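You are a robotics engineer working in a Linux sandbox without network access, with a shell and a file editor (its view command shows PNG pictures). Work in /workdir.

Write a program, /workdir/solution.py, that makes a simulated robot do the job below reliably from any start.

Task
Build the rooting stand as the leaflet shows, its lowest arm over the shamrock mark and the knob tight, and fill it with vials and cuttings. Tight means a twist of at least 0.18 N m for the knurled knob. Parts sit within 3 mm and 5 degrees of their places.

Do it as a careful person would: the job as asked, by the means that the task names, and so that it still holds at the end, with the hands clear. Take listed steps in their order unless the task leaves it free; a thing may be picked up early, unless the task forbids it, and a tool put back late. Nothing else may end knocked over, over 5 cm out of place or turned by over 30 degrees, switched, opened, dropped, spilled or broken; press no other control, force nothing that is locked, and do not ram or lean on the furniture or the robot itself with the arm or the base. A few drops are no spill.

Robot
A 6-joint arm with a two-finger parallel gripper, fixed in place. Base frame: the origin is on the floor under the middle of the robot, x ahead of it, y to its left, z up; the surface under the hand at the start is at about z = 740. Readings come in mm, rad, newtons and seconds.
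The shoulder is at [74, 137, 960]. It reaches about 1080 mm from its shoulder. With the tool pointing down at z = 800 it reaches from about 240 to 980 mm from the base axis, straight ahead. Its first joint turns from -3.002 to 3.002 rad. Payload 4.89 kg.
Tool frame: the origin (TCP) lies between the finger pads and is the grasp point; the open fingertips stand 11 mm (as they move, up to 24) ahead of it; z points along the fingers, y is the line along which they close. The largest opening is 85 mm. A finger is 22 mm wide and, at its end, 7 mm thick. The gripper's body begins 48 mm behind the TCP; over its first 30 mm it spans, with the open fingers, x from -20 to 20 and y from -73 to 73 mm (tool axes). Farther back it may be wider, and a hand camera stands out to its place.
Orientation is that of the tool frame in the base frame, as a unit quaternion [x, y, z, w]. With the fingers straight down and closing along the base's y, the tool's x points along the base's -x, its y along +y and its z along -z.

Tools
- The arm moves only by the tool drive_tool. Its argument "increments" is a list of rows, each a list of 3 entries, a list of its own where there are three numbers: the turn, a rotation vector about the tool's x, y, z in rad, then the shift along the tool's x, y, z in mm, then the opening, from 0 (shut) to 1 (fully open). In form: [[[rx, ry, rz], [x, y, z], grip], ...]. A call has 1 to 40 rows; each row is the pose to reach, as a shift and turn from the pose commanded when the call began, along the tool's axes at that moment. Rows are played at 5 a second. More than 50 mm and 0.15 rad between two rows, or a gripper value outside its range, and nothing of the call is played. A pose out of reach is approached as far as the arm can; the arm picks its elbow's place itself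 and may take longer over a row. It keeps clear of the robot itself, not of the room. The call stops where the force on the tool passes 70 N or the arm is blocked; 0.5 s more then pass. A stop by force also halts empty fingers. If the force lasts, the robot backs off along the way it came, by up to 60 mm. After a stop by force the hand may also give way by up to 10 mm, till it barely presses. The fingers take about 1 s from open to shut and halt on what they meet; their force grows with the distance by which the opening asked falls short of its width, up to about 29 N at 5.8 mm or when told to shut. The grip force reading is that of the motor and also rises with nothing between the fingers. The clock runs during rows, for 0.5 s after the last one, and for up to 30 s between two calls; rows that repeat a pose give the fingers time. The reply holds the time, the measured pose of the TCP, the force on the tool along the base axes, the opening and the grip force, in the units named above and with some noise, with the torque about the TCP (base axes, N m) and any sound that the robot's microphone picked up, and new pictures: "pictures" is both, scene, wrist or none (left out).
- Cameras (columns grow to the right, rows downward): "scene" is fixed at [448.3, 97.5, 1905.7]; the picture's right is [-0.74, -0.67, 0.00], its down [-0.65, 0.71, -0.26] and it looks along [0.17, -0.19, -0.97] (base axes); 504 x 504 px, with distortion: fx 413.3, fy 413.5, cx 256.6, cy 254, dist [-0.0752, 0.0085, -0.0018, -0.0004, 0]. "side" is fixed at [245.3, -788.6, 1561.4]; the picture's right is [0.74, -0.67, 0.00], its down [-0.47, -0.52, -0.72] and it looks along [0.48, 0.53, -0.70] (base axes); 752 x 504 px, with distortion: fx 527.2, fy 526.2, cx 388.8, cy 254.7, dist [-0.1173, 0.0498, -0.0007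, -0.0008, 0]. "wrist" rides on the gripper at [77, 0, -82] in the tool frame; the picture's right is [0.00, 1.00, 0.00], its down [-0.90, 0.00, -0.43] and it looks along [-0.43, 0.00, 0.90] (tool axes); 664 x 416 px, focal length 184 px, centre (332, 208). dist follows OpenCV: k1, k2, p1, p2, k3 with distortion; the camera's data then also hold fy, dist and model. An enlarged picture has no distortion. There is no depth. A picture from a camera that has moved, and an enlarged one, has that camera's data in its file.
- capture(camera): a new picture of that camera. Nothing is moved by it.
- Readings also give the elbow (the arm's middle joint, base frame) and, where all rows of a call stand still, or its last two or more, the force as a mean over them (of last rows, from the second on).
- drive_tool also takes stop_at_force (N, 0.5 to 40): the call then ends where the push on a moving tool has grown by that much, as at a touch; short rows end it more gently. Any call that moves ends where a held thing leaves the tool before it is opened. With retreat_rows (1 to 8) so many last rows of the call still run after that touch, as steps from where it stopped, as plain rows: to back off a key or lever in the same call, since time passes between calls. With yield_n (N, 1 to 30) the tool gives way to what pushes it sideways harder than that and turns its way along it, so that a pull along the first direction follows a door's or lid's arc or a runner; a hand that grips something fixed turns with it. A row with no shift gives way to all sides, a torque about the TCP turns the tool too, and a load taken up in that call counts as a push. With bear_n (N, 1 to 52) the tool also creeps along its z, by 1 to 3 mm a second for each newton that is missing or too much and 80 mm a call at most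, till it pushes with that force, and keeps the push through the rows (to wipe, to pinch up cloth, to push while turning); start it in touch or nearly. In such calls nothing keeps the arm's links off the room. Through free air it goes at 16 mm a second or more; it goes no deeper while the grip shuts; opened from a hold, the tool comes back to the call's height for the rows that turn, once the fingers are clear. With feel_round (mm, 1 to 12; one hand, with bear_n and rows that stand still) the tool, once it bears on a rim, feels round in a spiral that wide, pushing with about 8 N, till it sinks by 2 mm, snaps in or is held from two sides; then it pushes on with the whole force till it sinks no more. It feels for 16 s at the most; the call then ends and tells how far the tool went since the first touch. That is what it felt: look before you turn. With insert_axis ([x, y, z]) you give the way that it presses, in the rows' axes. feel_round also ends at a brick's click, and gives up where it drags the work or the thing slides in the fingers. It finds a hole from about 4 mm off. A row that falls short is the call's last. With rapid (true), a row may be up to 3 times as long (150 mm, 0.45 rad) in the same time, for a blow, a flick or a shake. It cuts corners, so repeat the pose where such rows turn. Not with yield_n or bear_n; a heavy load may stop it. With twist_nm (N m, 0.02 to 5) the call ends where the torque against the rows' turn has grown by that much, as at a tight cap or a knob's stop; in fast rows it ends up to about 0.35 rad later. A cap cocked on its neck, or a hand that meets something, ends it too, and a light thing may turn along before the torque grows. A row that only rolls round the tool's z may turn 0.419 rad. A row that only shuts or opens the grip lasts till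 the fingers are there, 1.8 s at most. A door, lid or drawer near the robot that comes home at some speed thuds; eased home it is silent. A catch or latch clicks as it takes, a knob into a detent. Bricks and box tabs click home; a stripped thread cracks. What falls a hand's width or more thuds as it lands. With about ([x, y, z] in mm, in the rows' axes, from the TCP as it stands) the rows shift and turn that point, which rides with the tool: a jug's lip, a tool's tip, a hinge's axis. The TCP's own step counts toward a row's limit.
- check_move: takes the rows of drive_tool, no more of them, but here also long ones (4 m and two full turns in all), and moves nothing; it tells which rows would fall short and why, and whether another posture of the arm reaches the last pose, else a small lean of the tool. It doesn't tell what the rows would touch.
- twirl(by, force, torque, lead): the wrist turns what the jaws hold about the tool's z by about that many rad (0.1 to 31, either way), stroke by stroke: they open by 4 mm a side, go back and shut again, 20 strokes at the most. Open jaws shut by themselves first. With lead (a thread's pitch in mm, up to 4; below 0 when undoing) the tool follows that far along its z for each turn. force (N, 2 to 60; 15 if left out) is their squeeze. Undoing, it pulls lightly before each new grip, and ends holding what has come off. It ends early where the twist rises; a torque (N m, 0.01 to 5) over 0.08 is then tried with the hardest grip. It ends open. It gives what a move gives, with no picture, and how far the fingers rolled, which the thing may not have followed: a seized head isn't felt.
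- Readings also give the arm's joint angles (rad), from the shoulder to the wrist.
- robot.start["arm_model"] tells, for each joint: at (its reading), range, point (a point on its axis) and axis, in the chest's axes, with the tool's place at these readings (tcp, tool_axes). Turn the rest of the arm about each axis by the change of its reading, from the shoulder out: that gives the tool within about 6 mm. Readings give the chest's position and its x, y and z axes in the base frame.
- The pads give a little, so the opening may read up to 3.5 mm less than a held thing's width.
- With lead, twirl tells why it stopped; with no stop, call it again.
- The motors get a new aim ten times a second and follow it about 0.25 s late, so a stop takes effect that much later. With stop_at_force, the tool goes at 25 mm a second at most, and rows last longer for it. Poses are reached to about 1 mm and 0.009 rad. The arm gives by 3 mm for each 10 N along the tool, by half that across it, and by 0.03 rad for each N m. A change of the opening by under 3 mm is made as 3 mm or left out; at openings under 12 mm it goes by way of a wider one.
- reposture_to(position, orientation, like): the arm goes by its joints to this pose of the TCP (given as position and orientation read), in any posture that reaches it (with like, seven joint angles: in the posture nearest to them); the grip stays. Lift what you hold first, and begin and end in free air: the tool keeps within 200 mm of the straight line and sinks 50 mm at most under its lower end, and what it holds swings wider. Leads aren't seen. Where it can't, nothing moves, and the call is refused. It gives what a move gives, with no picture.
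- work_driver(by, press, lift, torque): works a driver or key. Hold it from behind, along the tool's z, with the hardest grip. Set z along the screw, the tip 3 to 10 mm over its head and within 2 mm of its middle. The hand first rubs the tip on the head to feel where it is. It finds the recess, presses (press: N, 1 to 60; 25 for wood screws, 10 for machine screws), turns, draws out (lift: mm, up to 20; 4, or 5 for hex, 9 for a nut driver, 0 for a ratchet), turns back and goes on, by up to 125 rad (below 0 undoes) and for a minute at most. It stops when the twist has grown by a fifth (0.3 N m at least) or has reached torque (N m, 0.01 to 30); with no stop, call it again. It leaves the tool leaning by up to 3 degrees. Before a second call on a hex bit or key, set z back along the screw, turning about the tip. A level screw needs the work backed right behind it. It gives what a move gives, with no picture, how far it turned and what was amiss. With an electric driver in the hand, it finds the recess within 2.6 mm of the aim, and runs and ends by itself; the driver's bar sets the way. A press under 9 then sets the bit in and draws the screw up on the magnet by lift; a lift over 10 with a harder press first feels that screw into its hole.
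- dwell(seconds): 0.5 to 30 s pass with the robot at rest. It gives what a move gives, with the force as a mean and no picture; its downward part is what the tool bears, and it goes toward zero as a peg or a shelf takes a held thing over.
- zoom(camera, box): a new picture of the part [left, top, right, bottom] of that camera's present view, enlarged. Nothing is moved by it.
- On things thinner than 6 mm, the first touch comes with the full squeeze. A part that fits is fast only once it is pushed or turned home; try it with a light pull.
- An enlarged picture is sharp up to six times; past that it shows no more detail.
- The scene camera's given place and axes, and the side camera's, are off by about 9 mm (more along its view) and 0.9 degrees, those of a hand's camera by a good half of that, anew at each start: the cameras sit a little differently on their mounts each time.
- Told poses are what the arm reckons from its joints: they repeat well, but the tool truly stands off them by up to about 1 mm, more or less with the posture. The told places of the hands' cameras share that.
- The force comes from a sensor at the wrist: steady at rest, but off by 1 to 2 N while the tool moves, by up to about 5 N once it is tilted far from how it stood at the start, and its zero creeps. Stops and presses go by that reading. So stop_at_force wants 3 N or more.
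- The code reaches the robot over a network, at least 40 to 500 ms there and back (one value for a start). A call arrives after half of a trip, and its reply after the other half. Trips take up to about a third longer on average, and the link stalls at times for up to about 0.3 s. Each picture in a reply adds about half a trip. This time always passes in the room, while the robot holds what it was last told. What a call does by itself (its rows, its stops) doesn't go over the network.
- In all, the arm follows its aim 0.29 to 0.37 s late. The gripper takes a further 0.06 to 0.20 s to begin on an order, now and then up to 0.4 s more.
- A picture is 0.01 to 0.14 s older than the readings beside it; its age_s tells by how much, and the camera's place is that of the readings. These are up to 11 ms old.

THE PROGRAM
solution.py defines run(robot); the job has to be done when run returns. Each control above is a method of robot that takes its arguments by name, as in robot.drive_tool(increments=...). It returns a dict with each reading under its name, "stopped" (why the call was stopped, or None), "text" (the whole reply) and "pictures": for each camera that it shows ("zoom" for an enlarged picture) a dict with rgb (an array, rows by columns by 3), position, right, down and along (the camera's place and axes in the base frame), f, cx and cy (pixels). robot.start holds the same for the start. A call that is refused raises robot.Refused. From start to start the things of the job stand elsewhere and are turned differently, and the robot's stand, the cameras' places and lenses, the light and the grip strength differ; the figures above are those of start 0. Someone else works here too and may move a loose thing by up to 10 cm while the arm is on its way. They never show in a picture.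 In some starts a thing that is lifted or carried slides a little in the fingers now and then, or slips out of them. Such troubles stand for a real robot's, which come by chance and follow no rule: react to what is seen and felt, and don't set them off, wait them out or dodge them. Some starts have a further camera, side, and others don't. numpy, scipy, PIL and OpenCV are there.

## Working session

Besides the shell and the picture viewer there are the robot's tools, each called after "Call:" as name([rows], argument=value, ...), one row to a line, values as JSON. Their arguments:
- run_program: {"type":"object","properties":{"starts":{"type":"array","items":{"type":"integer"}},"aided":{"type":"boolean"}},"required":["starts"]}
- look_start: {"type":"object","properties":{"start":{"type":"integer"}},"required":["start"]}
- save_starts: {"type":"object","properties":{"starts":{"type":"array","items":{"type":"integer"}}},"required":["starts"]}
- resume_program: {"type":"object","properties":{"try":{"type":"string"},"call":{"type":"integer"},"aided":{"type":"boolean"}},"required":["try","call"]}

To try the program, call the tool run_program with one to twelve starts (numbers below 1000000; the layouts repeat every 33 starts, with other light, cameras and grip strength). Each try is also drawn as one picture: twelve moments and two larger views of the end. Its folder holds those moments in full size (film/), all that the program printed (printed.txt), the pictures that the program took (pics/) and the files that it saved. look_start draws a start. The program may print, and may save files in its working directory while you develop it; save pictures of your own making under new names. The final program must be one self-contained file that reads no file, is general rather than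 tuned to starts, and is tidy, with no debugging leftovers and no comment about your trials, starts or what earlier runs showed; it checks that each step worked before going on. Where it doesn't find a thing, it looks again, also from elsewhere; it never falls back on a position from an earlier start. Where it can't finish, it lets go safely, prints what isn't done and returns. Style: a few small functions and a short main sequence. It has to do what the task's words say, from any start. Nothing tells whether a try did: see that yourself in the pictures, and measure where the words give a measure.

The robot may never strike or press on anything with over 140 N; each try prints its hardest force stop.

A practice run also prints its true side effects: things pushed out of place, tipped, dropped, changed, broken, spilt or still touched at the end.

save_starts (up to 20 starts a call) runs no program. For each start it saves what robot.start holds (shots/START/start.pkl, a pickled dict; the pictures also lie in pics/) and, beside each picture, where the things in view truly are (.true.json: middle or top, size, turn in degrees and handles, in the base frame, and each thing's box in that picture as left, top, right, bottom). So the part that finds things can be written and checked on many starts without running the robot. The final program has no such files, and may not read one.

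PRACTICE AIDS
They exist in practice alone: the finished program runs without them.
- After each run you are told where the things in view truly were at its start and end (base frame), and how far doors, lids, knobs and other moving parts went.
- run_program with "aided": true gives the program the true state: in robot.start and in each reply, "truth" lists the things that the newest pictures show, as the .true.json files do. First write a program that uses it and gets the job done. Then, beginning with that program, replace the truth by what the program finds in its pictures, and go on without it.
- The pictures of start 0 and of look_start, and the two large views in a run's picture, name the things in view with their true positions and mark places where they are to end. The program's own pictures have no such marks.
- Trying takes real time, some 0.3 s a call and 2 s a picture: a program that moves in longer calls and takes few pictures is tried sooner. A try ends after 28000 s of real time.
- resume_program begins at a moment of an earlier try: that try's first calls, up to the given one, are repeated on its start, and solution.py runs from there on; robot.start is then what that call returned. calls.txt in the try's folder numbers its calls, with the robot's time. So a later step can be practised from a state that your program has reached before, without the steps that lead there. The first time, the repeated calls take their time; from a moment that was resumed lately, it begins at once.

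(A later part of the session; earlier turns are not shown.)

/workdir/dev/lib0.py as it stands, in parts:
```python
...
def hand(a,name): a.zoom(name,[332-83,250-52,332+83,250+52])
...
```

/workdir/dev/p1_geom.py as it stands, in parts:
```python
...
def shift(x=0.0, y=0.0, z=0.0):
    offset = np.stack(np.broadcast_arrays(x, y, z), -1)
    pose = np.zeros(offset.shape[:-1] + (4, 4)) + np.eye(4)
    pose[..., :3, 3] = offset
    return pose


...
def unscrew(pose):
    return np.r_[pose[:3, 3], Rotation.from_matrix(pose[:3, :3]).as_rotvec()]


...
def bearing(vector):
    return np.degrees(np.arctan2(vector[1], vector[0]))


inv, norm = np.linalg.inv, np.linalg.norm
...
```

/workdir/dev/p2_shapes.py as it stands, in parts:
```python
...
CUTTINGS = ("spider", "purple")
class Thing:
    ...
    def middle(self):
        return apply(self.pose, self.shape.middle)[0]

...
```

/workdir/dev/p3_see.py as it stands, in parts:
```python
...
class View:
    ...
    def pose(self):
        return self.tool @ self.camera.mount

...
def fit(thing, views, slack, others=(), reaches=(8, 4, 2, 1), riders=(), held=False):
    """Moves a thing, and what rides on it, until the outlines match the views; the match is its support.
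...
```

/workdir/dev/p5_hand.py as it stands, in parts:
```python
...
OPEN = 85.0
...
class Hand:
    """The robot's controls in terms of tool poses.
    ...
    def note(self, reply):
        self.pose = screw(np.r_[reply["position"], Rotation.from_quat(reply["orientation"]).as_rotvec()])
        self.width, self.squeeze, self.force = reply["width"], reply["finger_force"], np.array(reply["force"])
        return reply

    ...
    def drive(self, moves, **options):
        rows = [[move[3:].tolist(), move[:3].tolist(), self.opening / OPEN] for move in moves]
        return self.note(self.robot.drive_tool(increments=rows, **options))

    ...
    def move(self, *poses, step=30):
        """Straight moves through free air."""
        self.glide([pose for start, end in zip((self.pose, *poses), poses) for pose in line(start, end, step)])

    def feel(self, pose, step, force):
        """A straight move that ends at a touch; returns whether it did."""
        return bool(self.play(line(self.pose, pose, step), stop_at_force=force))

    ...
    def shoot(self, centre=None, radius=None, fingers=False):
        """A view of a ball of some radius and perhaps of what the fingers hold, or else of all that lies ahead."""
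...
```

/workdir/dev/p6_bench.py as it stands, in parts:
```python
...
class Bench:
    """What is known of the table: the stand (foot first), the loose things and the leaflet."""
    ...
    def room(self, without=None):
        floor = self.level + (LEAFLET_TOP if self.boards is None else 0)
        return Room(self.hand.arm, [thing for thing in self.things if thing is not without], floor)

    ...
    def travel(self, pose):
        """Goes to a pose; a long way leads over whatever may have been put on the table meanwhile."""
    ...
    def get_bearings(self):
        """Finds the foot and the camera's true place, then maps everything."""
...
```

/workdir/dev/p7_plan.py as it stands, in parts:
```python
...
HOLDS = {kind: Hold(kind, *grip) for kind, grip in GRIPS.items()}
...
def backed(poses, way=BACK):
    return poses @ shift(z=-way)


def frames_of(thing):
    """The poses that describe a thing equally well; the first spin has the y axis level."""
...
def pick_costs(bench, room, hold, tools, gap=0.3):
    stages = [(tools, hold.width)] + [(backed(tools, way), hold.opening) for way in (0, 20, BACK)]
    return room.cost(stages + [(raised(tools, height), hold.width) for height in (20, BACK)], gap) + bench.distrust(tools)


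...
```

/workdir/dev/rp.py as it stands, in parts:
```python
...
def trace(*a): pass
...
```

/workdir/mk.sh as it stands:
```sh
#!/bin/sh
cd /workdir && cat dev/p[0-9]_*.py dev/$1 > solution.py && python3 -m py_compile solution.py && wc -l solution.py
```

```bash
cd /workdir && cat > dev/main_exp.py <<'EOF'


def run(robot):
    print(robot.start["width"], robot.start["finger_force"], robot.start["position"], robot.start["stopped"])
EOF
./mk.sh main_exp.py; grep -v "view " runs/016_start7/trace.txt | sed -n '/STEP 16 /,/STEP 18 /p' | grep -B2 -A3 "left the" | cut -c1-40,85-200; grep -v "view " runs/017_start7/trace.txt runs/018_start7/trace.txt | cut -c6-9,26-60,110-215 | grep " w " | head -50
```

```text
1447 solution.py
 415   play 8 5 [850.50 403.00 773.20] m [-0.1, -0.2, 0.2] T [0.03 -0.04 0.02] w 39.50 0.10 t 1092.60  
 418   play 3 [850.50 403.00 773.30] mis[0.3, 0.8, 0.4] T [-0.13 0.03 0.01] w 28.30 0.10 t 1095.20  
 419   play 3 [850.50 403.10 773.30] mis.1, 0.6, 0.4] T [-0.10 0.00 0.01] w 22.70 1.50 t 1096.00 stopped in row 1: the held thing left the tool; the command
 420   play 3 [850.50 403.10 773.30] mis0.8, 0.4] T [-0.11 0.03 0.01] w 22.40 1.10 t 1097.60  
 423   play 9 12 [850.20 403.20 818.60] [0.5, 0.0, -0.3] T [0.00 0.06 0.01] w 22.40 1.10 t 1100.40  
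 424 load 0.56 0.79 [-3.06, 0.58, 5.86] 
--
 484   play 5 [891.60 265.80 798.50] mis[0.3, 0.3, 0.2] T [-0.04 0.02 -0.01] w 40.30 0.00 t 1142.00  
 485   play 8 5 [889.20 259.30 769.50] m [0.7, -0.4, 0.1] T [0.05 0.07 -0.02] w 40.30 0.10 t 1144.60  
 488   play 3 [889.10 259.40 769.90] mis0.5, -0.2, 1.1] T [0.01 0.09 -0.03] w 22.40 23.30 t 1146.80 stopped in row 3: the held thing left the tool; the comm
 489   play 3 [889.10 259.40 769.90] mis0.1, 0.3] T [0.01 0.10 -0.02] w 23.20 2.50 t 1148.40  
 492   play 9 12 [889.40 259.50 815.10] F [0.5, 0.0, -0.7] T [-0.02 0.06 -0.03] w 23.20 1.60 t 1151.20  
 493 load 0.67 0.67 [1.03, 0.28, 0.94] [
018_: 106   play 7 [310.40 432.60 999.6, 0.1, 0.2] T [-0.01 0.12 -0.02] w 47.30 0.10 t 833.60  
018_: 108   play 18 [872.60 267.60 895.] F [0.3, 0.8, -0.2] T [-0.12 0.04 -0.02] w 55.20 0.00 t 838.40  
018_: 109   play 6 [865.50 270.90 812.7.2, 0.9, 0.4] T [-0.12 0.02 -0.03] w 55.20 0.10 t 841.10  
018_: 111   play 5 [873.10 260.30 798.6] F [0.8, 0.4, 0.2] T [-0.06 0.11 0.00] w 55.20 0.10 t 843.60  
018_: 112   play 8 5 [875.90 262.80 769F [0.4, 0.1, 0.8] T [-0.04 0.06 0.02] w 55.20 0.00 t 846.20  
018_: 115   play 3 [875.80 262.50 768.3 [0.5, -0.2, 0.7] T [0.02 0.07 0.02] w 30.00 0.40 t 849.10  
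018_: 117   play 3 [876.00 263.20 768.72, 0.3, 0.3] T [-0.06 0.02 0.00] w 29.70 1.00 t 851.00 stopped in row 3: the held thing left the tool; the
018_: 118   play 3 [876.00 263.20 768.80, 0.6, 0.5] T [-0.10 0.00 0.00] w 22.10 2.60 t 852.70  
018_: 120   play 3 [876.00 263.20 768.9 [0.2, 0.5, 1.1] T [-0.07 0.03 0.00] w 19.60 8.00 t 854.50  
018_: 122   play 3 [876.00 263.20 768.9, 0.4, 0.9] T [-0.06 0.01 0.00] w 19.60 8.50 t 856.00  
018_: 123   play 3 [876.00 263.20 768.9.5, 1.2] T [-0.09 0.00 0.00] w 19.60 8.20 t 857.60  
018_: 126   play 3 [876.00 263.10 769.0.0, 0.2, 0.7] T [-0.05 -0.01 0.00] w 55.70 0.00 t 860.20  
018_: 127   play 3 [876.00 263.20 769.0, 0.4, 0.8] T [-0.06 -0.03 0.00] w 55.70 0.10 t 861.80  
018_: 128   play 7 [871.80 261.30 813.7[0.2, 0.5, -0.7] T [-0.06 0.01 -0.01] w 55.70 0.10 t 864.20  
018_: 130   play 16 [490.80 421.00 895.1.0, 0.6, 0.5] T [-0.06 0.13 -0.01] w 55.70 0.00 t 868.40  
018_: 132   play 6 [486.80 415.10 816.9] F [1.0, 0.5, 0.1] T [-0.07 0.14 0.02] w 55.70 0.00 t 871.10  
018_: 133   play 3 [485.10 418.10 802.5F [0.2, 0.5, 0.7] T [-0.07 0.03 0.00] w 55.70 0.00 t 873.20  
018_: 135   play 8 5 [488.00 420.00 771 F [0.2, 0.6, 1.1] T [-0.10 0.04 0.00] w 55.70 0.10 t 875.80  
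018_: 136   play 3 [488.20 420.00 771.8[0.5, 0.2, 0.6] T [-0.04 0.09 0.00] w 34.40 0.10 t 877.80  
018_: 137   play 3 [488.20 420.00 771.8 0.7, 0.8] T [-0.11 0.11 -0.01] w 34.40 0.10 t 879.30  
018_: 138   play 3 [488.20 420.00 771.8 0.4, 0.5] T [-0.09 0.05 -0.01] w 34.40 0.00 t 880.90  
018_: 139   play 3 [488.20 419.90 772.00.3, 0.3, 2.1] T [-0.13 -0.01 -0.03] w 27.70 0.40 t 882.70  
018_: 140   play 3 [488.20 419.90 771.90.3, 0.7, 0.9] T [-0.12 0.03 -0.02] w 27.70 0.00 t 884.20  
018_: 142   play 3 [488.20 419.90 771.9, 0.3, 0.6] T [-0.07 0.09 0.00] w 27.70 0.00 t 885.80  
018_: 143   play 3 [488.00 420.20 773.2[-0.4, 0.7, 2.9] T [-0.11 -0.10 -0.02] w 22.40 1.40 t 887.60  
018_: 145   play 3 [488.00 420.20 773.2, 0.7, 3.2] T [-0.09 -0.10 -0.02] w 22.40 1.60 t 889.20  
018_: 146   play 3 [488.00 420.20 773.2, 0.6, 3.1] T [-0.07 -0.09 -0.01] w 22.40 1.30 t 890.80  
018_: 149   play 3 [488.00 420.20 772.2] F [-0.2, 0.8, 0.2] T [-0.12 -0.03 -0.02] w 55.20 0.00 t 893.50  
018_: 150   play 3 [488.00 420.20 772.2 0.2, 0.2] T [-0.03 0.03 0.00] w 55.20 0.00 t 895.10  
018_: 151   play 7 [482.00 417.70 816.31, 0.9, 0.2] T [-0.13 0.02 -0.04] w 55.20 0.00 t 897.50  
018_: 153   play 13 [550.30 199.00 897. [-0.6, 0.6, 0.5] T [-0.09 -0.09 -0.01] w 55.20 0.00 t 901.10  
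018_: 155   play 6 [552.20 195.90 817.9 F [0.3, 0.6, 0.8] T [-0.10 0.01 0.03] w 55.20 0.10 t 903.80  
018_: 157   play 4 [547.70 191.60 802.1F [0.0, 0.5, 0.4] T [-0.08 0.00 0.01] w 55.20 0.00 t 906.10  
018_: 158   play 8 5 [548.00 197.80 773 F [0.1, 0.1, 1.0] T [-0.04 0.01 0.02] w 55.20 0.00 t 908.70  
018_: 160   play 3 [548.00 197.70 773.60.0, 0.2, 0.6] T [-0.04 0.00 0.02] w 33.90 0.00 t 910.60  
018_: 160   play 3 [548.00 197.70 773.6, 0.4, 1.0] T [-0.08 -0.01 0.01] w 33.90 0.00 t 912.20  
018_: 161   play 3 [548.00 197.70 773.6, 0.0, 0.9] T [-0.02 0.00 0.01] w 33.90 0.10 t 913.80  
018_: 162   play 3 [548.00 197.70 773.6, -0.2, 0.5] T [0.03 0.04 0.02] w 28.00 0.10 t 915.60  
018_: 163   play 3 [548.00 197.70 773.6, -0.1, 0.9] T [0.00 0.03 0.02] w 28.00 0.10 t 917.20  
018_: 164   play 3 [548.00 197.70 773.61, 0.1, 0.8] T [-0.04 -0.02 0.01] w 28.00 0.00 t 918.70  
018_: 166   play 3 [548.00 197.60 773.8 [0.3, -0.3, 0.7] T [0.01 0.05 0.02] w 22.40 3.10 t 920.50  
018_: 167   play 3 [548.00 197.60 773.8, -0.3, 1.0] T [0.00 0.05 0.02] w 22.40 2.80 t 922.10  
018_: 169   play 3 [548.00 197.60 773.8, 0.1, 1.1] T [-0.04 -0.01 0.01] w 22.40 2.00 t 923.70  
018_: 172   play 3 [548.00 197.70 773.8.5, -0.1, 0.6] T [0.00 0.07 0.02] w 55.20 0.00 t 926.30  
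018_: 172   play 3 [548.00 197.60 773.8 [0.5, 0.2, 0.5] T [-0.03 0.07 0.02] w 55.20 0.10 t 927.90  
018_: 174   play 7 [547.00 188.90 817.6[0.2, 0.1, 0.2] T [-0.02 0.02 0.00] w 55.20 0.00 t 930.20  
018_: 176   play 22 [846.40 428.80 893.F [0.4, 1.1, 0.1] T [-0.15 0.04 -0.03] w 55.20 0.10 t 935.70  
018_: 178   play 6 [848.10 430.90 812.5[0.4, 0.4, 0.6] T [-0.05 0.06 -0.01] w 54.90 0.00 t 938.40  
018_: 180   play 4 [853.50 428.50 797.1[1.1, 0.3, 0.1] T [-0.03 0.16 -0.04] w 55.20 0.00 t 940.80  
018_: 181   play 8 5 [856.90 423.40 7687] F [0.1, 1.0, 0.5] T [-0.12 0.02 -0.01] w 54.90 0.10 t 943.40  grep: runs/017_start7/trace.txt: No such file or directory
```

Call:
resume_program(try="019_start7", call=385)

```text
start 7: the program ran to its end; ended at 1046 s after 0 calls; force stops 0; side effects: rs cutting2 is still touched; picture: runs/022_start7/film.png
truly, at the start (base frame, mm): marble foot middle [310.0, 432.0, 838.0], turned -74.0 degrees; foot collar middle [473.0, 651.0, 746.0], turned 151.0 degrees; long sleeve middle [73.0, 591.0, 760.0], turned 179.0 degrees; oak arm middle [40.0, 729.0, 746.0], turned 137.0 degrees; spacer ring middle [528.0, 612.0, 748.0], turned -177.0 degrees; oak arm middle [213.0, 684.0, 746.0], turned -8.0 degrees; spacer ring middle [333.0, 882.0, 748.0], turned 75.0 degrees; oak arm middle [371.0, 786.0, 746.0], turned -61.0 degrees; spacer ring middle [327.0, 650.0, 748.0], turned -101.0 degrees; oak arm middle [189.0, 926.0, 746.0], turned -92.0 degrees; top washer middle [385.0, 570.0, 744.0], turned -106.0 degrees; blue vial middle [481.0, 487.0, 776.0], turned -49.0 degrees; spider plantlet middle [890.0, 257.0, 753.0], turned -126.0 degrees; blue vial middle [473.0, 210.0, 776.0], turned -106.0 degrees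; purple cutting middle [484.0, 408.0, 757.0], turned 160.0 degrees; blue vial middle [548.0, 501.0, 776.0], turned 149.0 degrees
truly, at the end (base frame, mm): marble foot middle [310.0, 432.0, 838.0], turned -74.0 degrees; foot collar middle [310.0, 433.0, 772.0], turned -88.0 degrees; long sleeve middle [311.0, 433.0, 798.0], turned 154.0 degrees; oak arm middle [321.0, 397.0, 852.0], turned -74.0 degrees; spacer ring middle [310.0, 432.0, 894.0], turned -166.0 degrees; oak arm middle [274.0, 422.0, 824.0], turned -164.0 degrees; oak arm middle [346.0, 443.0, 880.0], turned 16.0 degrees; spacer ring middle [311.0, 433.0, 866.0], turned 10.0 degrees; oak arm middle [300.0, 468.0, 908.0], turned 106.0 degrees; top washer middle [311.0, 433.0, 918.0], turned 163.0 degrees; blue vial middle [239.0, 411.0, 806.0], turned -104.0 degrees; spider plantlet middle [890.0, 257.0, 753.0], turned -126.0 degrees; blue vial middle [382.0, 454.0, 862.0], turned -107.0 degrees; purple cutting middle [484.0, 408.0, 757.0], turned 160.0 degrees; blue vial middle [289.0, 505.0, 890.0], turned 142.0 degrees; spider plantlet middle [555.0, 189.0, 757.0], turned -158.0 degrees
22.1 3.3 [553.0, 193.3, 772.2] None
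```

```bash
cd /workdir && cat > dev/exp_cycles.py <<'EOF'
    rng = np.random.default_rng(SEED)
    for where, tilt, asks, cycles in PLAN:
        thing = min((t for t in bench.loose if t.kind in CUTTINGS), key=lambda t: norm(t.middle[:2] - where))
        hold = HOLDS[thing.kind]
        grip = hold.grips[[j for j, g in enumerate(hold.grips) if abs(bearing([-g[2, 2], g[2, 0]]) - tilt) < 2][0]]
        print("cutting at", where, "tilt", tilt, asks, grip[:3, 3].round())
        for n in range(cycles):
            frames = frames_of(thing)
            thing.pose = frames[pick_costs(bench, bench.room(without=thing), hold, frames @ grip, -3).argmin()]
            hand.opening = hold.opening
            bench.travel(backed(thing.pose @ grip))
            before = thing.pose
            fit(thing, [hand.shoot(thing.middle, 60)], (8, 8, .5, 5, 5, 15), bench.things, (6, 3, 2, 1))
            moved = unscrew(inv(before) @ thing.pose)
            off = rng.uniform(-1, 1, 3) * JITTER
            tool = thing.pose @ shift(*off) @ grip
            hand.move(backed(tool, 10), step=15); hand.feel(tool, 4, 5)
            log = []
            for ask in asks:
                hand.opening = ask
                r = hand.drive([np.zeros(6)] * 3)
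                log.append("%.1f/%.1f%s" % (hand.width, hand.squeeze, "!" if r["stopped"] else ""))
            print("  moved", moved[:3].round(0), "off", off.round(1), *log, "F", hand.force[2], r.get("sound") or "")
            hand.opening = hold.opening; hand.drive([np.zeros(6)] * 3)
            hand.move(backed(hand.pose), step=15)
EOF
(cat dev/resume_head.py; echo '    SEED, JITTER = 1, (2, 1.5, 2.5)
    PLAN = [((557,191), -63, (29, 21.5, 21.5), 12), ((890,257), 81, (29, 21.5, 21.5), 12), ((850,403), -72, (29, 21.5, 21.5), 12), ((484,408), 90, (29, 21.5, 21.5), 12)]'; cat dev/exp_cycles.py) > dev/main_exp.py && ./mk.sh main_exp.py
```

```text
1494 solution.py
```

Call:
resume_program(try="013_start7", call=285)

```text
start 7: the program ran to its end; ended at 1602 s after 434 calls; force stops 0; side effects: rs cutting1 broken; rs cutting2 broken; rs cutting3 broken; picture: runs/023_start7/film.png
truly, at the start (base frame, mm): marble foot middle [310.0, 432.0, 838.0], turned -74.0 degrees; foot collar middle [473.0, 651.0, 746.0], turned 151.0 degrees; long sleeve middle [73.0, 591.0, 760.0], turned 179.0 degrees; oak arm middle [40.0, 729.0, 746.0], turned 137.0 degrees; spacer ring middle [528.0, 612.0, 748.0], turned -177.0 degrees; oak arm middle [213.0, 684.0, 746.0], turned -8.0 degrees; spacer ring middle [333.0, 882.0, 748.0], turned 75.0 degrees; oak arm middle [371.0, 786.0, 746.0], turned -61.0 degrees; spacer ring middle [327.0, 650.0, 748.0], turned -101.0 degrees; oak arm middle [189.0, 926.0, 746.0], turned -92.0 degrees; top washer middle [385.0, 570.0, 744.0], turned -106.0 degrees; blue vial middle [481.0, 487.0, 776.0], turned -49.0 degrees; spider plantlet middle [890.0, 257.0, 753.0], turned -126.0 degrees; blue vial middle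 [473.0, 210.0, 776.0], turned -106.0 degrees; purple cutting middle [484.0, 408.0, 757.0], turned 160.0 degrees; blue vial middle [548.0, 501.0, 776.0], turned 149.0 degrees
truly, at the end (base frame, mm): marble foot middle [310.0, 432.0, 838.0], turned -74.0 degrees; foot collar middle [310.0, 433.0, 772.0], turned -88.0 degrees; long sleeve middle [311.0, 433.0, 798.0], turned 154.0 degrees; oak arm middle [321.0, 397.0, 852.0], turned -74.0 degrees; spacer ring middle [310.0, 432.0, 894.0], turned -166.0 degrees; oak arm middle [274.0, 422.0, 824.0], turned -164.0 degrees; spacer ring middle [311.0, 433.0, 838.0], turned -97.0 degrees; oak arm middle [346.0, 443.0, 880.0], turned 16.0 degrees; spacer ring middle [311.0, 433.0, 866.0], turned 10.0 degrees; oak arm middle [300.0, 468.0, 908.0], turned 106.0 degrees; top washer middle [311.0, 433.0, 918.0], turned 163.0 degrees; blue vial middle [481.0, 487.0, 776.0], turned -49.0 degrees; spider plantlet middle [893.0, 252.0, 753.0], turned -134.0 degrees; blue vial middle [473.0, 210.0, 776.0], turned -106.0 degrees; purple cutting middle [488.0, 409.0, 757.0], turned 164.0 degrees; blue vial middle [548.0, 501.0, 776.0], turned 149.0 degrees
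1.1 F 0.2 
  moved [0. 1. 0.] off [ 1.1 -0.9  1.5] 29.1/0.1 22.1/1.8 22.1/2.0 F 0.4 
  moved [ 0. -1.  0.] off [-1.2 -1.3  1.8] 28.8/0.0 24.4/1.1! 23.2/3.8! F 0.3 
  moved [ 0. -1.  0.] off [ 1.4  1.1 -0.1] 29.7/0.1 22.4/2.2 22.4/1.6 F 0.5 
  moved [0. 2. 1.] off [-0.9 -1.5  0.7] 29.1/0.1 22.4/2.4 22.1/1.6 F 0.0 
  moved [ 0. -1.  1.] off [ 0.9  1.  -1.1] 28.3/0.1 22.4/1.8 22.4/1.4 F 0.5 
  moved [0. 1. 0.] off [-1.1  0.4  1.5] 29.1/0.0 22.4/2.0 22.1/1.5 F 0.6 
  moved [-0.  0. -0.] off [ 1.9 -1.  -0.1] 28.8/0.2 22.1/2.1 22.1/1.7 F 0.6 
cutting at (850, 403) tilt -72 (29, 21.5, 21.5) [14.  0. 20.]
  moved [ 0.  0. -0.] off [ 1.6 -0.2  0.4] 29.7/0.0 23.2/5.0! 22.4/1.7 F 0.6 
  moved [-0. -1.  1.] off [-1.9  0.5  2.1] 29.1/0.1 22.1/1.5 22.1/1.0 F 0.5 
  moved [-0.  1.  1.] off [1.3 1.2 0.8] 28.8/0.0 21.6/2.3 21.6/2.2 F 0.4 
  moved [-0.  0.  0.] off [-1.   0.8 -1.4] 29.7/0.1 22.4/1.7 22.4/2.0 F 1.3 
  moved [ 0.  0. -0.] off [ 1.3 -1.3  1.6] 28.8/0.0 22.1/1.8 22.1/1.5 F 1.1 
  moved [-0. -2.  1.] off [-1.3 -0.4 -0.9] 28.3/0.1 22.4/1.5 22.4/2.0 F -0.1 
  moved [-1. -1.  0.] off [ 0.8 -1.  -0.5] 29.1/0.1 22.4/2.0 22.1/2.0 F 1.0 
  moved [ 0. -2.  0.] off [-2.  -0.7 -0.4] 28.8/0.2 22.1/2.1 21.6/2.1 F 1.2 
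  moved [ 0. -0.  0.] off [-1.6  0.4 -0.6] 29.1/0.0 22.4/2.3 22.4/1.1 F 0.8 
  moved [-0.  0.  0.] off [ 0.9  0.5 -0.3] 28.8/0.2 22.1/2.0 22.1/1.3 F 0.9 
  moved [ 0. -0. -0.] off [1.5 0.4 1.6] 28.3/0.1 22.4/1.5 23.2/4.0! F 0.6 
  moved [ 0. -0. -0.] off [-0.6  0.1 -1.5] 29.1/0.2 22.4/1.6 22.4/1.8 F 0.8 
cutting at (484, 408) tilt 90 (29, 21.5, 21.5) [-15.   0.  13.]
  moved [ 1. -0. -1.] off [ 2.  -0.8 -1.2] 28.8/0.1 22.7/3.9 22.7/3.3 F 0.8 
  moved [ 0. -2.  0.] off [-1.7 -0.7  1.3] 29.1/0.1 24.1/4.4! 22.4/3.7 F 0.6 
  moved [-0. -1.  1.] off [ 0.8 -1.1 -0.6] 29.1/0.0 23.2/2.9 23.2/2.9 F 0.7 
  moved [ 0. -1.  1.] off [-0.3  0.5 -0.2] 29.1/0.0 22.4/4.1 22.4/3.8 F 1.0 
  moved [0. 0. 0.] off [0.3 1.  1.1] 28.8/0.0 22.7/3.6 22.7/3.4 F 0.8 
  moved [-0.  1.  0.] off [-0.5 -0.2 -0.7] 29.1/0.0 22.7/4.1 22.7/3.9 F 1.1 
  moved [0. 0. 0.] off [-1.6 -0.9 -1.1] 28.8/0.0 22.7/2.8! 22.4/1.3 F 0.4 
  moved [ 0. -1.  1.] off [-0.7 -0.6  0.4] 28.8/0.2 21.6/2.2 21.6/2.1 F 0.9 
  moved [ 0. -1.  0.] off [1.9 0.8 1.5] 29.1/0.0 22.1/2.0 22.1/1.6 F 0.5 
  moved [-0.  1.  0.] off [1.  0.3 2.1] 28.8/0.0 23.2/1.7! 22.1/1.4! F 0.2 
  moved [0. 1. 0.] off [ 0.8  0.  -2.1] 28.8/0.0 21.6/1.6 21.6/1.8 F 0.8 
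  moved [ 0. -0.  0.] off [-0.  -0.9 -1.8] 29.1/0.2 22.1/1.6 22.1/1.8 F 0.3
```

```bash
cd /workdir && head -22 runs/023_start7/printed.txt
```

```text
cutting at (557, 191) tilt -63 (29, 21.5, 21.5) [13.  0. 23.]
  moved [ 0. -1.  0.] off [ 0.   1.4 -1.8] 29.1/0.0 22.4/4.1 22.4/4.4 F 1.1 
  moved [-0.  1.  0.] off [ 1.8 -0.6 -0.4] 29.1/0.0 22.4/3.9 22.4/4.0 F 0.5 
  moved [ 0. -0.  1.] off [ 1.3 -0.3  0.2] 29.1/0.1 22.4/4.0 22.4/4.0 F 0.3 
  moved [0. 0. 1.] off [-1.9  0.8  0.2] 29.1/0.1 23.5/3.0! 24.1/5.4! F 0.3 
  moved [-1.  1.  3.] off [-0.7  0.9 -1. ] 28.8/0.2 22.1/2.8 22.1/2.4 F 1.4 
  moved [-1.  2.  1.] off [-0.2 -1.1 -0.5] 28.8/0.0 22.1/0.4! 22.4/1.6 F 0.6 
  moved [ 0. -1.  0.] off [-1.2 -0.7  1.3] 28.8/0.1 22.1/2.2 22.1/1.6 F 1.1 
  moved [-1.  1.  3.] off [-0.9 -0.   2.4] 28.3/0.1 22.4/2.3 23.2/2.9! F -0.2 
  moved [-2.  1.  3.] off [1.8 0.7 0.2] 29.1/0.1 22.1/2.1 22.1/2.0 F 1.1 
  moved [1. 1. 0.] off [-0.9 -1.   2.3] 28.8/0.0 23.2/3.5! 22.1/1.8 F 0.8 
  moved [1. 0. 3.] off [ 0.1 -1.2  0.6] 28.8/0.2 22.1/2.9 22.1/2.1 F 0.3 
  moved [-1. -1.  2.] off [1.1 0.3 2.1] 28.8/0.1 23.2/3.7! 22.4/1.2 F 0.7 
cutting at (890, 257) tilt 81 (29, 21.5, 21.5) [-14.   0.  17.]
  moved [ 1. -1. -1.] off [-1.8  0.1 -0.2] 29.1/0.1 25.5/5.1! 22.7/3.2 F 0.9 
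  moved [0. 0. 0.] off [-1.8  0.4  1.8] 29.1/0.1 23.5/3.8! 23.5/3.1! F 0.4 
  moved [0. 1. 1.] off [ 0.4 -0.7  1.7] 29.1/0.2 22.4/2.2 22.1/0.6 F 0.5 
  moved [0. 0. 0.] off [0.  0.  1.3] 28.8/0.0 22.1/2.4 22.1/1.7 F 0.9 
  moved [0. 0. 1.] off [-1.4  1.   0.9] 29.7/0.0 22.4/1.1 22.4/1.1 F 0.2 
  moved [0. 1. 0.] off [ 1.1 -0.9  1.5] 29.1/0.1 22.1/1.8 22.1/2.0 F 0.4 
  moved [ 0. -1.  0.] off [-1.2 -1.3  1.8] 28.8/0.0 24.4/1.1! 23.2/3.8! F 0.3 
  moved [ 0. -1.  0.] off [ 1.4  1.1 -0.1] 29.7/0.1 22.4/2.2 22.4/1.6 F 0.5 
```

```bash
cd /workdir && python3 - <<'EOF'
s=open('dev/exp_cycles.py').read()
s=s.replace('''            print("  moved", moved[:3].round(0), "off", off.round(1), *log, "F", hand.force[2], r.get("sound") or "")
''','''            trace("CYC", where[0], "moved", moved[:3].round(0), "off", off.round(1), *log, "F", hand.force[2], r.get("sound") or "")
''').replace('print("cutting at"','trace("CYC cutting at"')
open('dev/exp_cycles.py','w').write(s)
EOF
(cat dev/resume_head.py; echo '    SEED, JITTER = 1, (2, 1.5, 2.5)
    PLAN = [((557,191), -63, (29.5, 26.5, 23.3, 23.3), 14), ((890,257), 81, (30.5, 27.5, 24.2, 24.2), 14), ((850,403), -72, (30.5, 27.5, 24.2, 24.2), 14), ((484,408), 90, (29.5, 26.5, 23.3, 23.3), 14)]'; cat dev/exp_cycles.py) > dev/main_exp.py && ./mk.sh main_exp.py
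```

```text
1494 solution.py
```

Call:
resume_program(try="013_start7", call=285)

```text
start 7: the program ran to its end; ended at 1800 s after 562 calls; force stops 0; side effects: rs cutting0 broken; rs cutting2 broken; picture: runs/024_start7/film.png
truly, at the start (base frame, mm): marble foot middle [310.0, 432.0, 838.0], turned -74.0 degrees; foot collar middle [473.0, 651.0, 746.0], turned 151.0 degrees; long sleeve middle [73.0, 591.0, 760.0], turned 179.0 degrees; oak arm middle [40.0, 729.0, 746.0], turned 137.0 degrees; spacer ring middle [528.0, 612.0, 748.0], turned -177.0 degrees; oak arm middle [213.0, 684.0, 746.0], turned -8.0 degrees; spacer ring middle [333.0, 882.0, 748.0], turned 75.0 degrees; oak arm middle [371.0, 786.0, 746.0], turned -61.0 degrees; spacer ring middle [327.0, 650.0, 748.0], turned -101.0 degrees; oak arm middle [189.0, 926.0, 746.0], turned -92.0 degrees; top washer middle [385.0, 570.0, 744.0], turned -106.0 degrees; blue vial middle [481.0, 487.0, 776.0], turned -49.0 degrees; spider plantlet middle [890.0, 257.0, 753.0], turned -126.0 degrees; blue vial middle [473.0, 210.0, 776.0], turned -106.0 degrees; purple cutting middle [484.0, 408.0, 757.0], turned 160.0 degrees; blue vial middle [548.0, 501.0, 776.0], turned 149.0 degrees
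truly, at the end (base frame, mm): marble foot middle [310.0, 432.0, 838.0], turned -74.0 degrees; foot collar middle [310.0, 433.0, 772.0], turned -88.0 degrees; long sleeve middle [311.0, 433.0, 798.0], turned 154.0 degrees; oak arm middle [321.0, 397.0, 852.0], turned -74.0 degrees; spacer ring middle [310.0, 432.0, 894.0], turned -166.0 degrees; oak arm middle [274.0, 422.0, 824.0], turned -164.0 degrees; spacer ring middle [311.0, 433.0, 838.0], turned -97.0 degrees; oak arm middle [346.0, 443.0, 880.0], turned 16.0 degrees; spacer ring middle [311.0, 433.0, 866.0], turned 10.0 degrees; oak arm middle [300.0, 468.0, 908.0], turned 106.0 degrees; top washer middle [311.0, 433.0, 918.0], turned 163.0 degrees; blue vial middle [481.0, 487.0, 776.0], turned -49.0 degrees; spider plantlet middle [894.0, 255.0, 753.0], turned -133.0 degrees; blue vial middle [473.0, 210.0, 776.0], turned -106.0 degrees; purple cutting middle [488.0, 409.0, 757.0], turned 164.0 degrees; blue vial middle [548.0, 501.0, 776.0], turned 149.0 degrees
```

```bash
cd /workdir && grep CYC runs/024_start7/trace.txt | sed 's/.*off//; s/ F .*//' | paste - - 
```

```text
 103 CYC cutting at [557 191] tilt -63 [29.50 26.50 23.30 23.30] [13.0, 0.0, 23.0]	 [0.0, 1.4, -1.8] 29.1/0.0 26.3/0.4 24.9/2.7! 25.5/0.9!
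 [1.8, -0.6, -0.4] 30.0/0.0 27.2/0.1 24.1/1.7 23.5/1.2	 [1.3, -0.3, 0.2] 29.7/0.0 26.3/0.1 23.2/2.3 23.2/1.7
 [-1.9, 0.8, 0.2] 30.0/0.1 25.5/0.3 23.5/1.5 23.5/1.5	 [-0.7, 0.9, -1.0] 29.1/0.0 26.3/0.0 23.5/2.7 23.5/1.9
 [-0.2, -1.1, -0.5] 29.1/0.1 26.3/0.1 23.5/3.1 23.2/1.7	 [-1.2, -0.7, 1.3] 29.1/0.0 26.0/0.0 23.5/2.4 23.5/1.7
 [-0.9, -0.0, 2.4] 29.1/0.0 26.3/0.1 24.4/2.3! 24.1/2.0	 [1.8, 0.7, 0.2] 30.0/0.1 26.9/0.1 23.5/1.4 23.5/1.2
 [-0.9, -1.0, 2.3] 29.1/0.0 26.3/0.1 23.5/2.5 23.2/2.5	 [0.1, -1.2, 0.6] 29.1/0.1 26.9/1.2 23.2/2.4 23.2/1.7
 [1.1, 0.3, 2.1] 29.1/1.1 26.3/0.1 24.1/1.2 24.1/0.3	 [-1.8, 0.1, -0.2] 29.7/0.0 26.3/0.1 26.0/0.8! 19.9/16.5
 [-1.8, 0.4, 1.8] 29.7/0.0 26.3/0.0 24.4/1.0! 23.5/0.4	 271 CYC cutting at [890 257] tilt 81 [30.50 27.50 24.20 24.20] [-14.0, 0.0, 17.0]
 [0.4, -0.7, 1.7] 30.5/0.0 27.7/0.2 24.9/0.3! 24.9/0.2	 [0.0, 0.0, 1.3] 30.8/0.0 28.0/0.0 24.4/1.3 24.4/1.5
 [-1.4, 1.0, 0.9] 30.0/0.1 27.2/0.0 24.9/1.0 24.9/0.6	 [1.1, -0.9, 1.5] 30.5/0.2 27.7/0.1 28.8/1.0! 24.9/0.8
 [-1.2, -1.3, 1.8] 30.8/0.1 27.7/0.1 31.9/1.5! 24.9/0.8	 [1.4, 1.1, -0.1] 30.8/0.0 27.7/0.0 24.4/0.9! 24.4/0.7
 [-0.9, -1.5, 0.7] 30.5/0.1 27.2/0.2 24.4/0.0! 24.4/0.3	 [0.9, 1.0, -1.1] 30.5/0.1 27.2/0.0 24.4/0.1 24.4/0.2
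 [-1.1, 0.4, 1.5] 30.5/0.1 27.2/0.1 24.4/0.0 24.4/0.2	 [1.9, -1.0, -0.1] 30.5/0.0 27.2/0.0 24.4/0.0 24.4/0.0
 [1.6, -0.2, 0.4] 30.5/0.1 27.2/0.2 24.4/0.1 24.4/0.1	 [-1.9, 0.5, 2.1] 30.5/0.1 27.2/0.1 24.1/0.0 24.1/0.0
 [1.3, 1.2, 0.8] 30.0/0.1 27.2/0.1 24.1/0.0 24.1/0.0	 [-1.0, 0.8, -1.4] 30.0/0.0 27.2/0.0 24.4/0.4 24.4/0.4
 420 CYC cutting at [850 403] tilt -72 [30.50 27.50 24.20 24.20] [14.0, 0.0, 20.0]	 [1.3, -1.3, 1.6] 30.5/0.0 27.2/0.0 25.5/1.7! 24.9/0.1!
 [-1.3, -0.4, -0.9] 30.8/0.0 27.7/0.1 24.4/0.5 24.4/0.8	 [0.8, -1.0, -0.5] 30.0/0.1 27.2/0.0 24.4/0.7 24.4/0.8
 [-2.0, -0.7, -0.4] 30.5/0.0 27.2/0.0 24.9/0.3 24.4/0.2	 [-1.6, 0.4, -0.6] 30.5/0.1 27.7/0.1 24.9/0.7 24.9/0.5
 [0.9, 0.5, -0.3] 30.5/0.0 27.7/0.0 24.4/0.1! 24.9/0.2	 [1.5, 0.4, 1.6] 30.5/0.0 27.7/0.0 24.4/0.3 24.4/0.6
 [-0.6, 0.1, -1.5] 30.5/0.1 27.7/0.1 24.9/0.4 24.9/0.2	 [2.0, -0.8, -1.2] 30.8/0.0 27.7/0.1 24.9/0.6 24.9/0.8
 [-1.7, -0.7, 1.3] 30.8/0.0 28.0/0.0 24.1/0.0 24.1/0.0	 [0.8, -1.1, -0.6] 30.8/0.1 28.0/0.0 24.4/0.9 24.4/0.7
 [-0.3, 0.5, -0.2] 30.0/0.1 27.2/0.1 24.4/0.1 24.4/0.4	 [0.3, 1.0, 1.1] 30.5/0.1 27.2/0.0 24.4/0.4 24.4/0.3
 [-0.5, -0.2, -0.7] 30.5/0.1 27.2/0.1 24.4/0.4 24.4/0.1	 579 CYC cutting at [484 408] tilt 90 [29.50 26.50 23.30 23.30] [-15.0, 0.0, 13.0]
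 [-1.6, -0.9, -1.1] 29.1/0.1 26.9/0.4 24.4/1.7! 24.1/1.3	 [-0.7, -0.6, 0.4] 29.7/0.0 26.9/0.1 23.5/2.8 23.2/1.9
 [1.9, 0.8, 1.5] 29.1/0.0 26.0/0.0 23.5/1.6 23.5/1.3	 [1.0, 0.3, 2.1] 29.7/0.1 26.3/0.0 28.0/1.5! 23.5/0.9
 [0.8, 0.0, -2.1] 29.1/0.0 26.3/0.1 24.1/2.2 23.5/1.9	 [-0.0, -0.9, -1.8] 29.1/0.1 26.0/0.1 24.1/2.2 23.5/2.0
 [0.0, 0.9, -1.0] 29.1/0.0 26.0/0.1 23.5/2.3 23.5/1.7	 [1.1, 0.1, -1.8] 29.1/0.1 26.0/0.0 24.1/1.6 23.5/1.7
 [1.9, -0.3, -1.0] 29.1/0.0 26.0/0.0 23.5/2.2 23.5/1.4	 [1.4, -1.1, 1.2] 29.1/0.1 26.3/0.0 24.1/1.3 24.1/1.5
 [-1.2, -0.3, -1.3] 29.7/0.1 26.9/0.1 23.5/2.2 23.5/1.9	 [1.4, -0.3, 2.4] 30.0/0.1 26.9/0.0 23.5/1.8 23.5/1.2
 [0.5, 0.6, 0.1] 29.1/0.1 26.3/0.0 23.5/1.8 23.5/1.5	 [-0.8, -0.3, 2.2] 29.1/0.0 26.0/0.0 24.1/1.2 24.1/0.8
```

```bash
cd /workdir && cat > dev/main_exp.py <<'EOF'


def run(robot):
    global _BENCH
    import json
    bench = _BENCH = Bench(Hand(robot)); hand = bench.hand
    bench.get_bearings()
    rng = np.random.default_rng(int(abs(robot.start["position"][0]) * 10))
    out = open("cyc.jsonl", "w")
    zero = [0., 0., 0.]
    def rows(widths, **o):
        t = hand.clock
        r = hand.note(robot.drive_tool(increments=[[zero, zero, w / OPEN] for w in widths], **o)); hand.opening = widths[-1]; hand.clock = r["clock"]
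        return [hand.width, hand.squeeze, bool(r["stopped"]), round(r["clock"] - t, 2), hand.force[2]]
    for num, thing in enumerate([t for t in bench.loose if t.kind in CUTTINGS]):
        hold = HOLDS[thing.kind]
        for block in range(5):
          try:
            for tilt in rng.permutation([-108, -90, -72, -54, 54, 72, 90, 108]):
                js = [j for j, g in enumerate(hold.grips) if abs(bearing([-g[2, 2], g[2, 0]]) - tilt) < 2]
                if not js: continue
                grip = hold.grips[js[0]]; frames = frames_of(thing)
                c = pick_costs(bench, bench.room(without=thing), hold, frames @ grip)
                if np.isfinite(c.min()): break
            else: break
            thing.pose = frames[c.argmin()]; hand.opening = hold.opening
            bench.travel(backed(thing.pose @ grip))
            fit(thing, [hand.shoot(thing.middle, 60)], (8, 8, .5, 5, 5, 15), bench.things, (6, 3, 2, 1))
            if thing.support < .5: hand.move(backed(hand.pose)); break
            hand.move(backed(thing.pose @ grip, 15), step=15)
            for n in range(6):
                off = np.array([rng.uniform(-5, 1.5), rng.uniform(-1, 1), rng.uniform(-6, 4)])
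                tool = thing.pose @ shift(off[0] * np.sign(tilt), off[1], off[2]) @ grip
                touched = hand.feel(tool, 4, 5)
                hand.clock = hand.drive([np.zeros(6)])["clock"]
                ask, prof = float(rng.choice([19.5, 21.5, 23, 24.5])), int(rng.integers(4))
                log = []
                if prof == 0: log.append(rows([ask] * 3))
                if prof == 1: rows([ask + 7.5]); log.append(rows([ask] * 3))
                if prof == 2: log.append(rows([ask + 3.1 * k for k in (4, 3, 2, 1, 0, 0, 0)]))
                if prof == 3: log.append(rows([ask + 0.7 * k for k in range(14, -1, -1)] + [ask] * 2))
                log.append(rows([ask] * 3))
                out.write(json.dumps(dict(num=num, kind=thing.kind, up=thing.pose[2, 2], block=block, n=n, tilt=int(tilt), off=off.round(1).tolist(), ask=ask, prof=prof, log=log, touched=touched)) + "\n"); out.flush()
                rows([40, 40])
            hand.move(backed(hand.pose), step=15)
          except Setback as e:
            print(e)
EOF
./mk.sh main_exp.py
```

```text
1490 solution.py
```

Call:
run_program(starts=[1,3,6,7])

```text
start 1: the program ran to its end; ended at 794 s after 469 calls; force stops 0; side effects: rs cutting0 broken; rs cutting1 broken; rs cutting2 broken; picture: runs/025_start1/film.png
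truly, at the start (base frame, mm): marble foot middle [199.0, 443.0, 838.0], turned 59.0 degrees; foot collar middle [-70.0, 802.0, 746.0], turned -43.0 degrees; long sleeve middle [270.0, 577.0, 760.0], turned -51.0 degrees; oak arm middle [106.0, 772.0, 746.0], turned 134.0 degrees; spacer ring middle [151.0, 678.0, 748.0], turned -129.0 degrees; oak arm middle [36.0, 490.0, 746.0], turned -149.0 degrees; spacer ring middle [283.0, 828.0, 748.0], turned 69.0 degrees; oak arm middle [150.0, 841.0, 746.0], turned -60.0 degrees; spacer ring middle [54.0, 625.0, 748.0], turned 68.0 degrees; oak arm middle [301.0, 964.0, 746.0], turned -161.0 degrees; top washer middle [224.0, 749.0, 744.0], turned -156.0 degrees; blue vial middle [542.0, 185.0, 776.0], turned -3.0 degrees; spider plantlet middle [338.0, 206.0, 754.0], turned 149.0 degrees; blue vial middle [715.0, 416.0, 776.0], turned -77.0 degrees; purple cutting middle [508.0, 477.0, 770.0], turned -124.0 degrees; blue vial middle [383.0, 619.0, 776.0], turned 111.0 degrees
truly, at the end (base frame, mm): marble foot middle [199.0, 443.0, 838.0], turned 59.0 degrees; foot collar middle [-70.0, 802.0, 746.0], turned -43.0 degrees; long sleeve middle [270.0, 577.0, 760.0], turned -51.0 degrees; oak arm middle [106.0, 772.0, 746.0], turned 134.0 degrees; spacer ring middle [151.0, 678.0, 748.0], turned -129.0 degrees; oak arm middle [36.0, 490.0, 746.0], turned -149.0 degrees; spacer ring middle [283.0, 828.0, 748.0], turned 69.0 degrees; oak arm middle [150.0, 841.0, 746.0], turned -60.0 degrees; spacer ring middle [54.0, 625.0, 748.0], turned 68.0 degrees; oak arm middle [301.0, 964.0, 746.0], turned -161.0 degrees; top washer middle [224.0, 749.0, 744.0], turned -156.0 degrees; blue vial middle [542.0, 185.0, 776.0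], turned -3.0 degrees; spider plantlet middle [336.0, 199.0, 754.0], turned 148.0 degrees; blue vial middle [715.0, 416.0, 776.0], turned -77.0 degrees; purple cutting middle [513.0, 473.0, 770.0], turned -125.0 degrees; blue vial middle [383.0, 619.0, 776.0], turned 111.0 degrees

start 3: the program ran to its end; ended at 737 s after 368 calls; force stops 0; side effects: rs cutting2 broken; rs cutting3 broken; picture: runs/025_start3/film.png
truly, at the start (base frame, mm): marble foot middle [503.0, 463.0, 838.0], turned -49.0 degrees; foot collar middle [159.0, 453.0, 746.0], turned -124.0 degrees; long sleeve middle [385.0, 422.0, 760.0], turned 149.0 degrees; oak arm middle [30.0, 601.0, 746.0], turned -130.0 degrees; spacer ring middle [146.0, 718.0, 748.0], turned 144.0 degrees; oak arm middle [304.0, 787.0, 746.0], turned 151.0 degrees; spacer ring middle [151.0, 627.0, 748.0], turned 130.0 degrees; oak arm middle [9.0, 795.0, 746.0], turned -23.0 degrees; spacer ring middle [66.0, 467.0, 748.0], turned 161.0 degrees; oak arm middle [389.0, 593.0, 746.0], turned -43.0 degrees; top washer middle [301.0, 681.0, 744.0], turned 80.0 degrees; blue vial middle [532.0, 246.0, 776.0], turned 120.0 degrees; spider plantlet middle [800.0, 584.0, 753.0], turned -9.0 degrees; blue vial middle [632.0, 147.0, 776.0], turned 10.0 degrees; purple cutting middle [658.0, 384.0, 770.0], turned 48.0 degrees; blue vial middle [460.0, 329.0, 776.0], turned 109.0 degrees
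truly, at the end (base frame, mm): marble foot middle [503.0, 463.0, 838.0], turned -49.0 degrees; foot collar middle [159.0, 453.0, 746.0], turned -124.0 degrees; long sleeve middle [385.0, 422.0, 760.0], turned 149.0 degrees; oak arm middle [30.0, 601.0, 746.0], turned -130.0 degrees; spacer ring middle [146.0, 718.0, 748.0], turned 144.0 degrees; oak arm middle [304.0, 787.0, 746.0], turned 151.0 degrees; spacer ring middle [151.0, 627.0, 748.0], turned 130.0 degrees; oak arm middle [9.0, 795.0, 746.0], turned -23.0 degrees; spacer ring middle [66.0, 467.0, 748.0], turned 161.0 degrees; oak arm middle [389.0, 593.0, 746.0], turned -43.0 degrees; top washer middle [301.0, 681.0, 744.0], turned 80.0 degrees; blue vial middle [532.0, 246.0, 776.0], turned 120.0 degrees; spider plantlet middle [800.0, 587.0, 753.0], turned -8.0 degrees; blue vial middle [632.0, 147.0, 776.0], turned 10.0 degrees; purple cutting middle [658.0, 384.0, 770.0], turned 48.0 degrees; blue vial middle [460.0, 329.0, 776.0], turned 109.0 degrees

start 6: the program ran to its end; ended at 1119 s after 629 calls; force stops 0; side effects: rs cutting3 broken; picture: runs/025_start6/film.png
truly, at the start (base frame, mm): marble foot middle [675.0, 276.0, 838.0], turned -89.0 degrees; foot collar middle [587.0, 112.0, 746.0], turned 84.0 degrees; long sleeve middle [843.0, 602.0, 760.0], turned 17.0 degrees; oak arm middle [544.0, 637.0, 746.0], turned -166.0 degrees; spacer ring middle [319.0, 404.0, 748.0], turned 102.0 degrees; oak arm middle [626.0, 406.0, 746.0], turned 158.0 degrees; spacer ring middle [744.0, 403.0, 748.0], turned -29.0 degrees; oak arm middle [664.0, 561.0, 746.0], turned 61.0 degrees; spacer ring middle [901.0, 529.0, 748.0], turned 146.0 degrees; oak arm middle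 [512.0, 350.0, 746.0], turned 112.0 degrees; top washer middle [521.0, 526.0, 744.0], turned 12.0 degrees; blue vial middle [436.0, 258.0, 776.0], turned 5.0 degrees; spider plantlet middle [293.0, -148.0, 754.0], turned 108.0 degrees; blue vial middle [582.0, 21.0, 776.0], turned -154.0 degrees; purple cutting middle [759.0, 188.0, 757.0], turned -170.0 degrees; blue vial middle [872.0, -53.0, 776.0], turned -81.0 degrees
truly, at the end (base frame, mm): marble foot middle [675.0, 276.0, 838.0], turned -89.0 degrees; foot collar middle [587.0, 112.0, 746.0], turned 84.0 degrees; long sleeve middle [843.0, 602.0, 760.0], turned 17.0 degrees; oak arm middle [544.0, 637.0, 746.0], turned -166.0 degrees; spacer ring middle [319.0, 404.0, 748.0], turned 102.0 degrees; oak arm middle [626.0, 406.0, 746.0], turned 158.0 degrees; spacer ring middle [744.0, 403.0, 748.0], turned -29.0 degrees; oak arm middle [664.0, 561.0, 746.0], turned 61.0 degrees; spacer ring middle [901.0, 529.0, 748.0], turned 146.0 degrees; oak arm middle [512.0, 350.0, 746.0], turned 112.0 degrees; top washer middle [521.0, 526.0, 744.0], turned 12.0 degrees; blue vial middle [436.0, 258.0, 776.0], turned 5.0 degrees; spider plantlet middle [286.0, -153.0, 753.0], turned 116.0 degrees; blue vial middle [582.0, 21.0, 776.0], turned -154.0 degrees; purple cutting middle [759.0, 193.0, 757.0], turned -169.0 degrees; blue vial middle [872.0, -53.0, 776.0], turned -81.0 degrees

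start 7: the program ran to its end; ended at 1429 s after 766 calls; force stops 0; side effects: rs cutting1 broken; rs cutting2 broken; rs cutting3 broken; picture: runs/025_start7/film.png
truly, at the start (base frame, mm): marble foot middle [310.0, 432.0, 838.0], turned -74.0 degrees; foot collar middle [473.0, 651.0, 746.0], turned 151.0 degrees; long sleeve middle [73.0, 591.0, 760.0], turned 179.0 degrees; oak arm middle [40.0, 729.0, 746.0], turned 137.0 degrees; spacer ring middle [528.0, 612.0, 748.0], turned -177.0 degrees; oak arm middle [213.0, 684.0, 746.0], turned -8.0 degrees; spacer ring middle [333.0, 882.0, 748.0], turned 75.0 degrees; oak arm middle [371.0, 786.0, 746.0], turned -61.0 degrees; spacer ring middle [327.0, 650.0, 748.0], turned -101.0 degrees; oak arm middle [189.0, 926.0, 746.0], turned -92.0 degrees; top washer middle [385.0, 570.0, 744.0], turned -106.0 degrees; blue vial middle [481.0, 487.0, 776.0], turned -49.0 degrees; spider plantlet middle [890.0, 257.0, 753.0], turned -126.0 degrees; blue vial middle [473.0, 210.0, 776.0], turned -106.0 degrees; purple cutting middle [484.0, 408.0, 757.0], turned 160.0 degrees; blue vial middle [548.0, 501.0, 776.0], turned 149.0 degrees
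truly, at the end (base frame, mm): marble foot middle [310.0, 432.0, 838.0], turned -74.0 degrees; foot collar middle [473.0, 651.0, 746.0], turned 151.0 degrees; long sleeve middle [73.0, 591.0, 760.0], turned 179.0 degrees; oak arm middle [40.0, 729.0, 746.0], turned 137.0 degrees; spacer ring middle [528.0, 612.0, 748.0], turned -177.0 degrees; oak arm middle [213.0, 684.0, 746.0], turned -8.0 degrees; spacer ring middle [333.0, 882.0, 748.0], turned 75.0 degrees; oak arm middle [371.0, 786.0, 746.0], turned -61.0 degrees; spacer ring middle [327.0, 650.0, 748.0], turned -101.0 degrees; oak arm middle [189.0, 926.0, 746.0], turned -92.0 degrees; top washer middle [385.0, 570.0, 744.0], turned -106.0 degrees; blue vial middle [481.0, 487.0, 776.0], turned -49.0 degrees; spider plantlet middle [895.0, 250.0, 753.0], turned -135.0 degrees; blue vial middle [473.0, 210.0, 776.0], turned -106.0 degrees; purple cutting middle [487.0, 413.0, 757.0], turned 164.0 degrees; blue vial middle [548.0, 501.0, 776.0], turned 149.0 degrees
```

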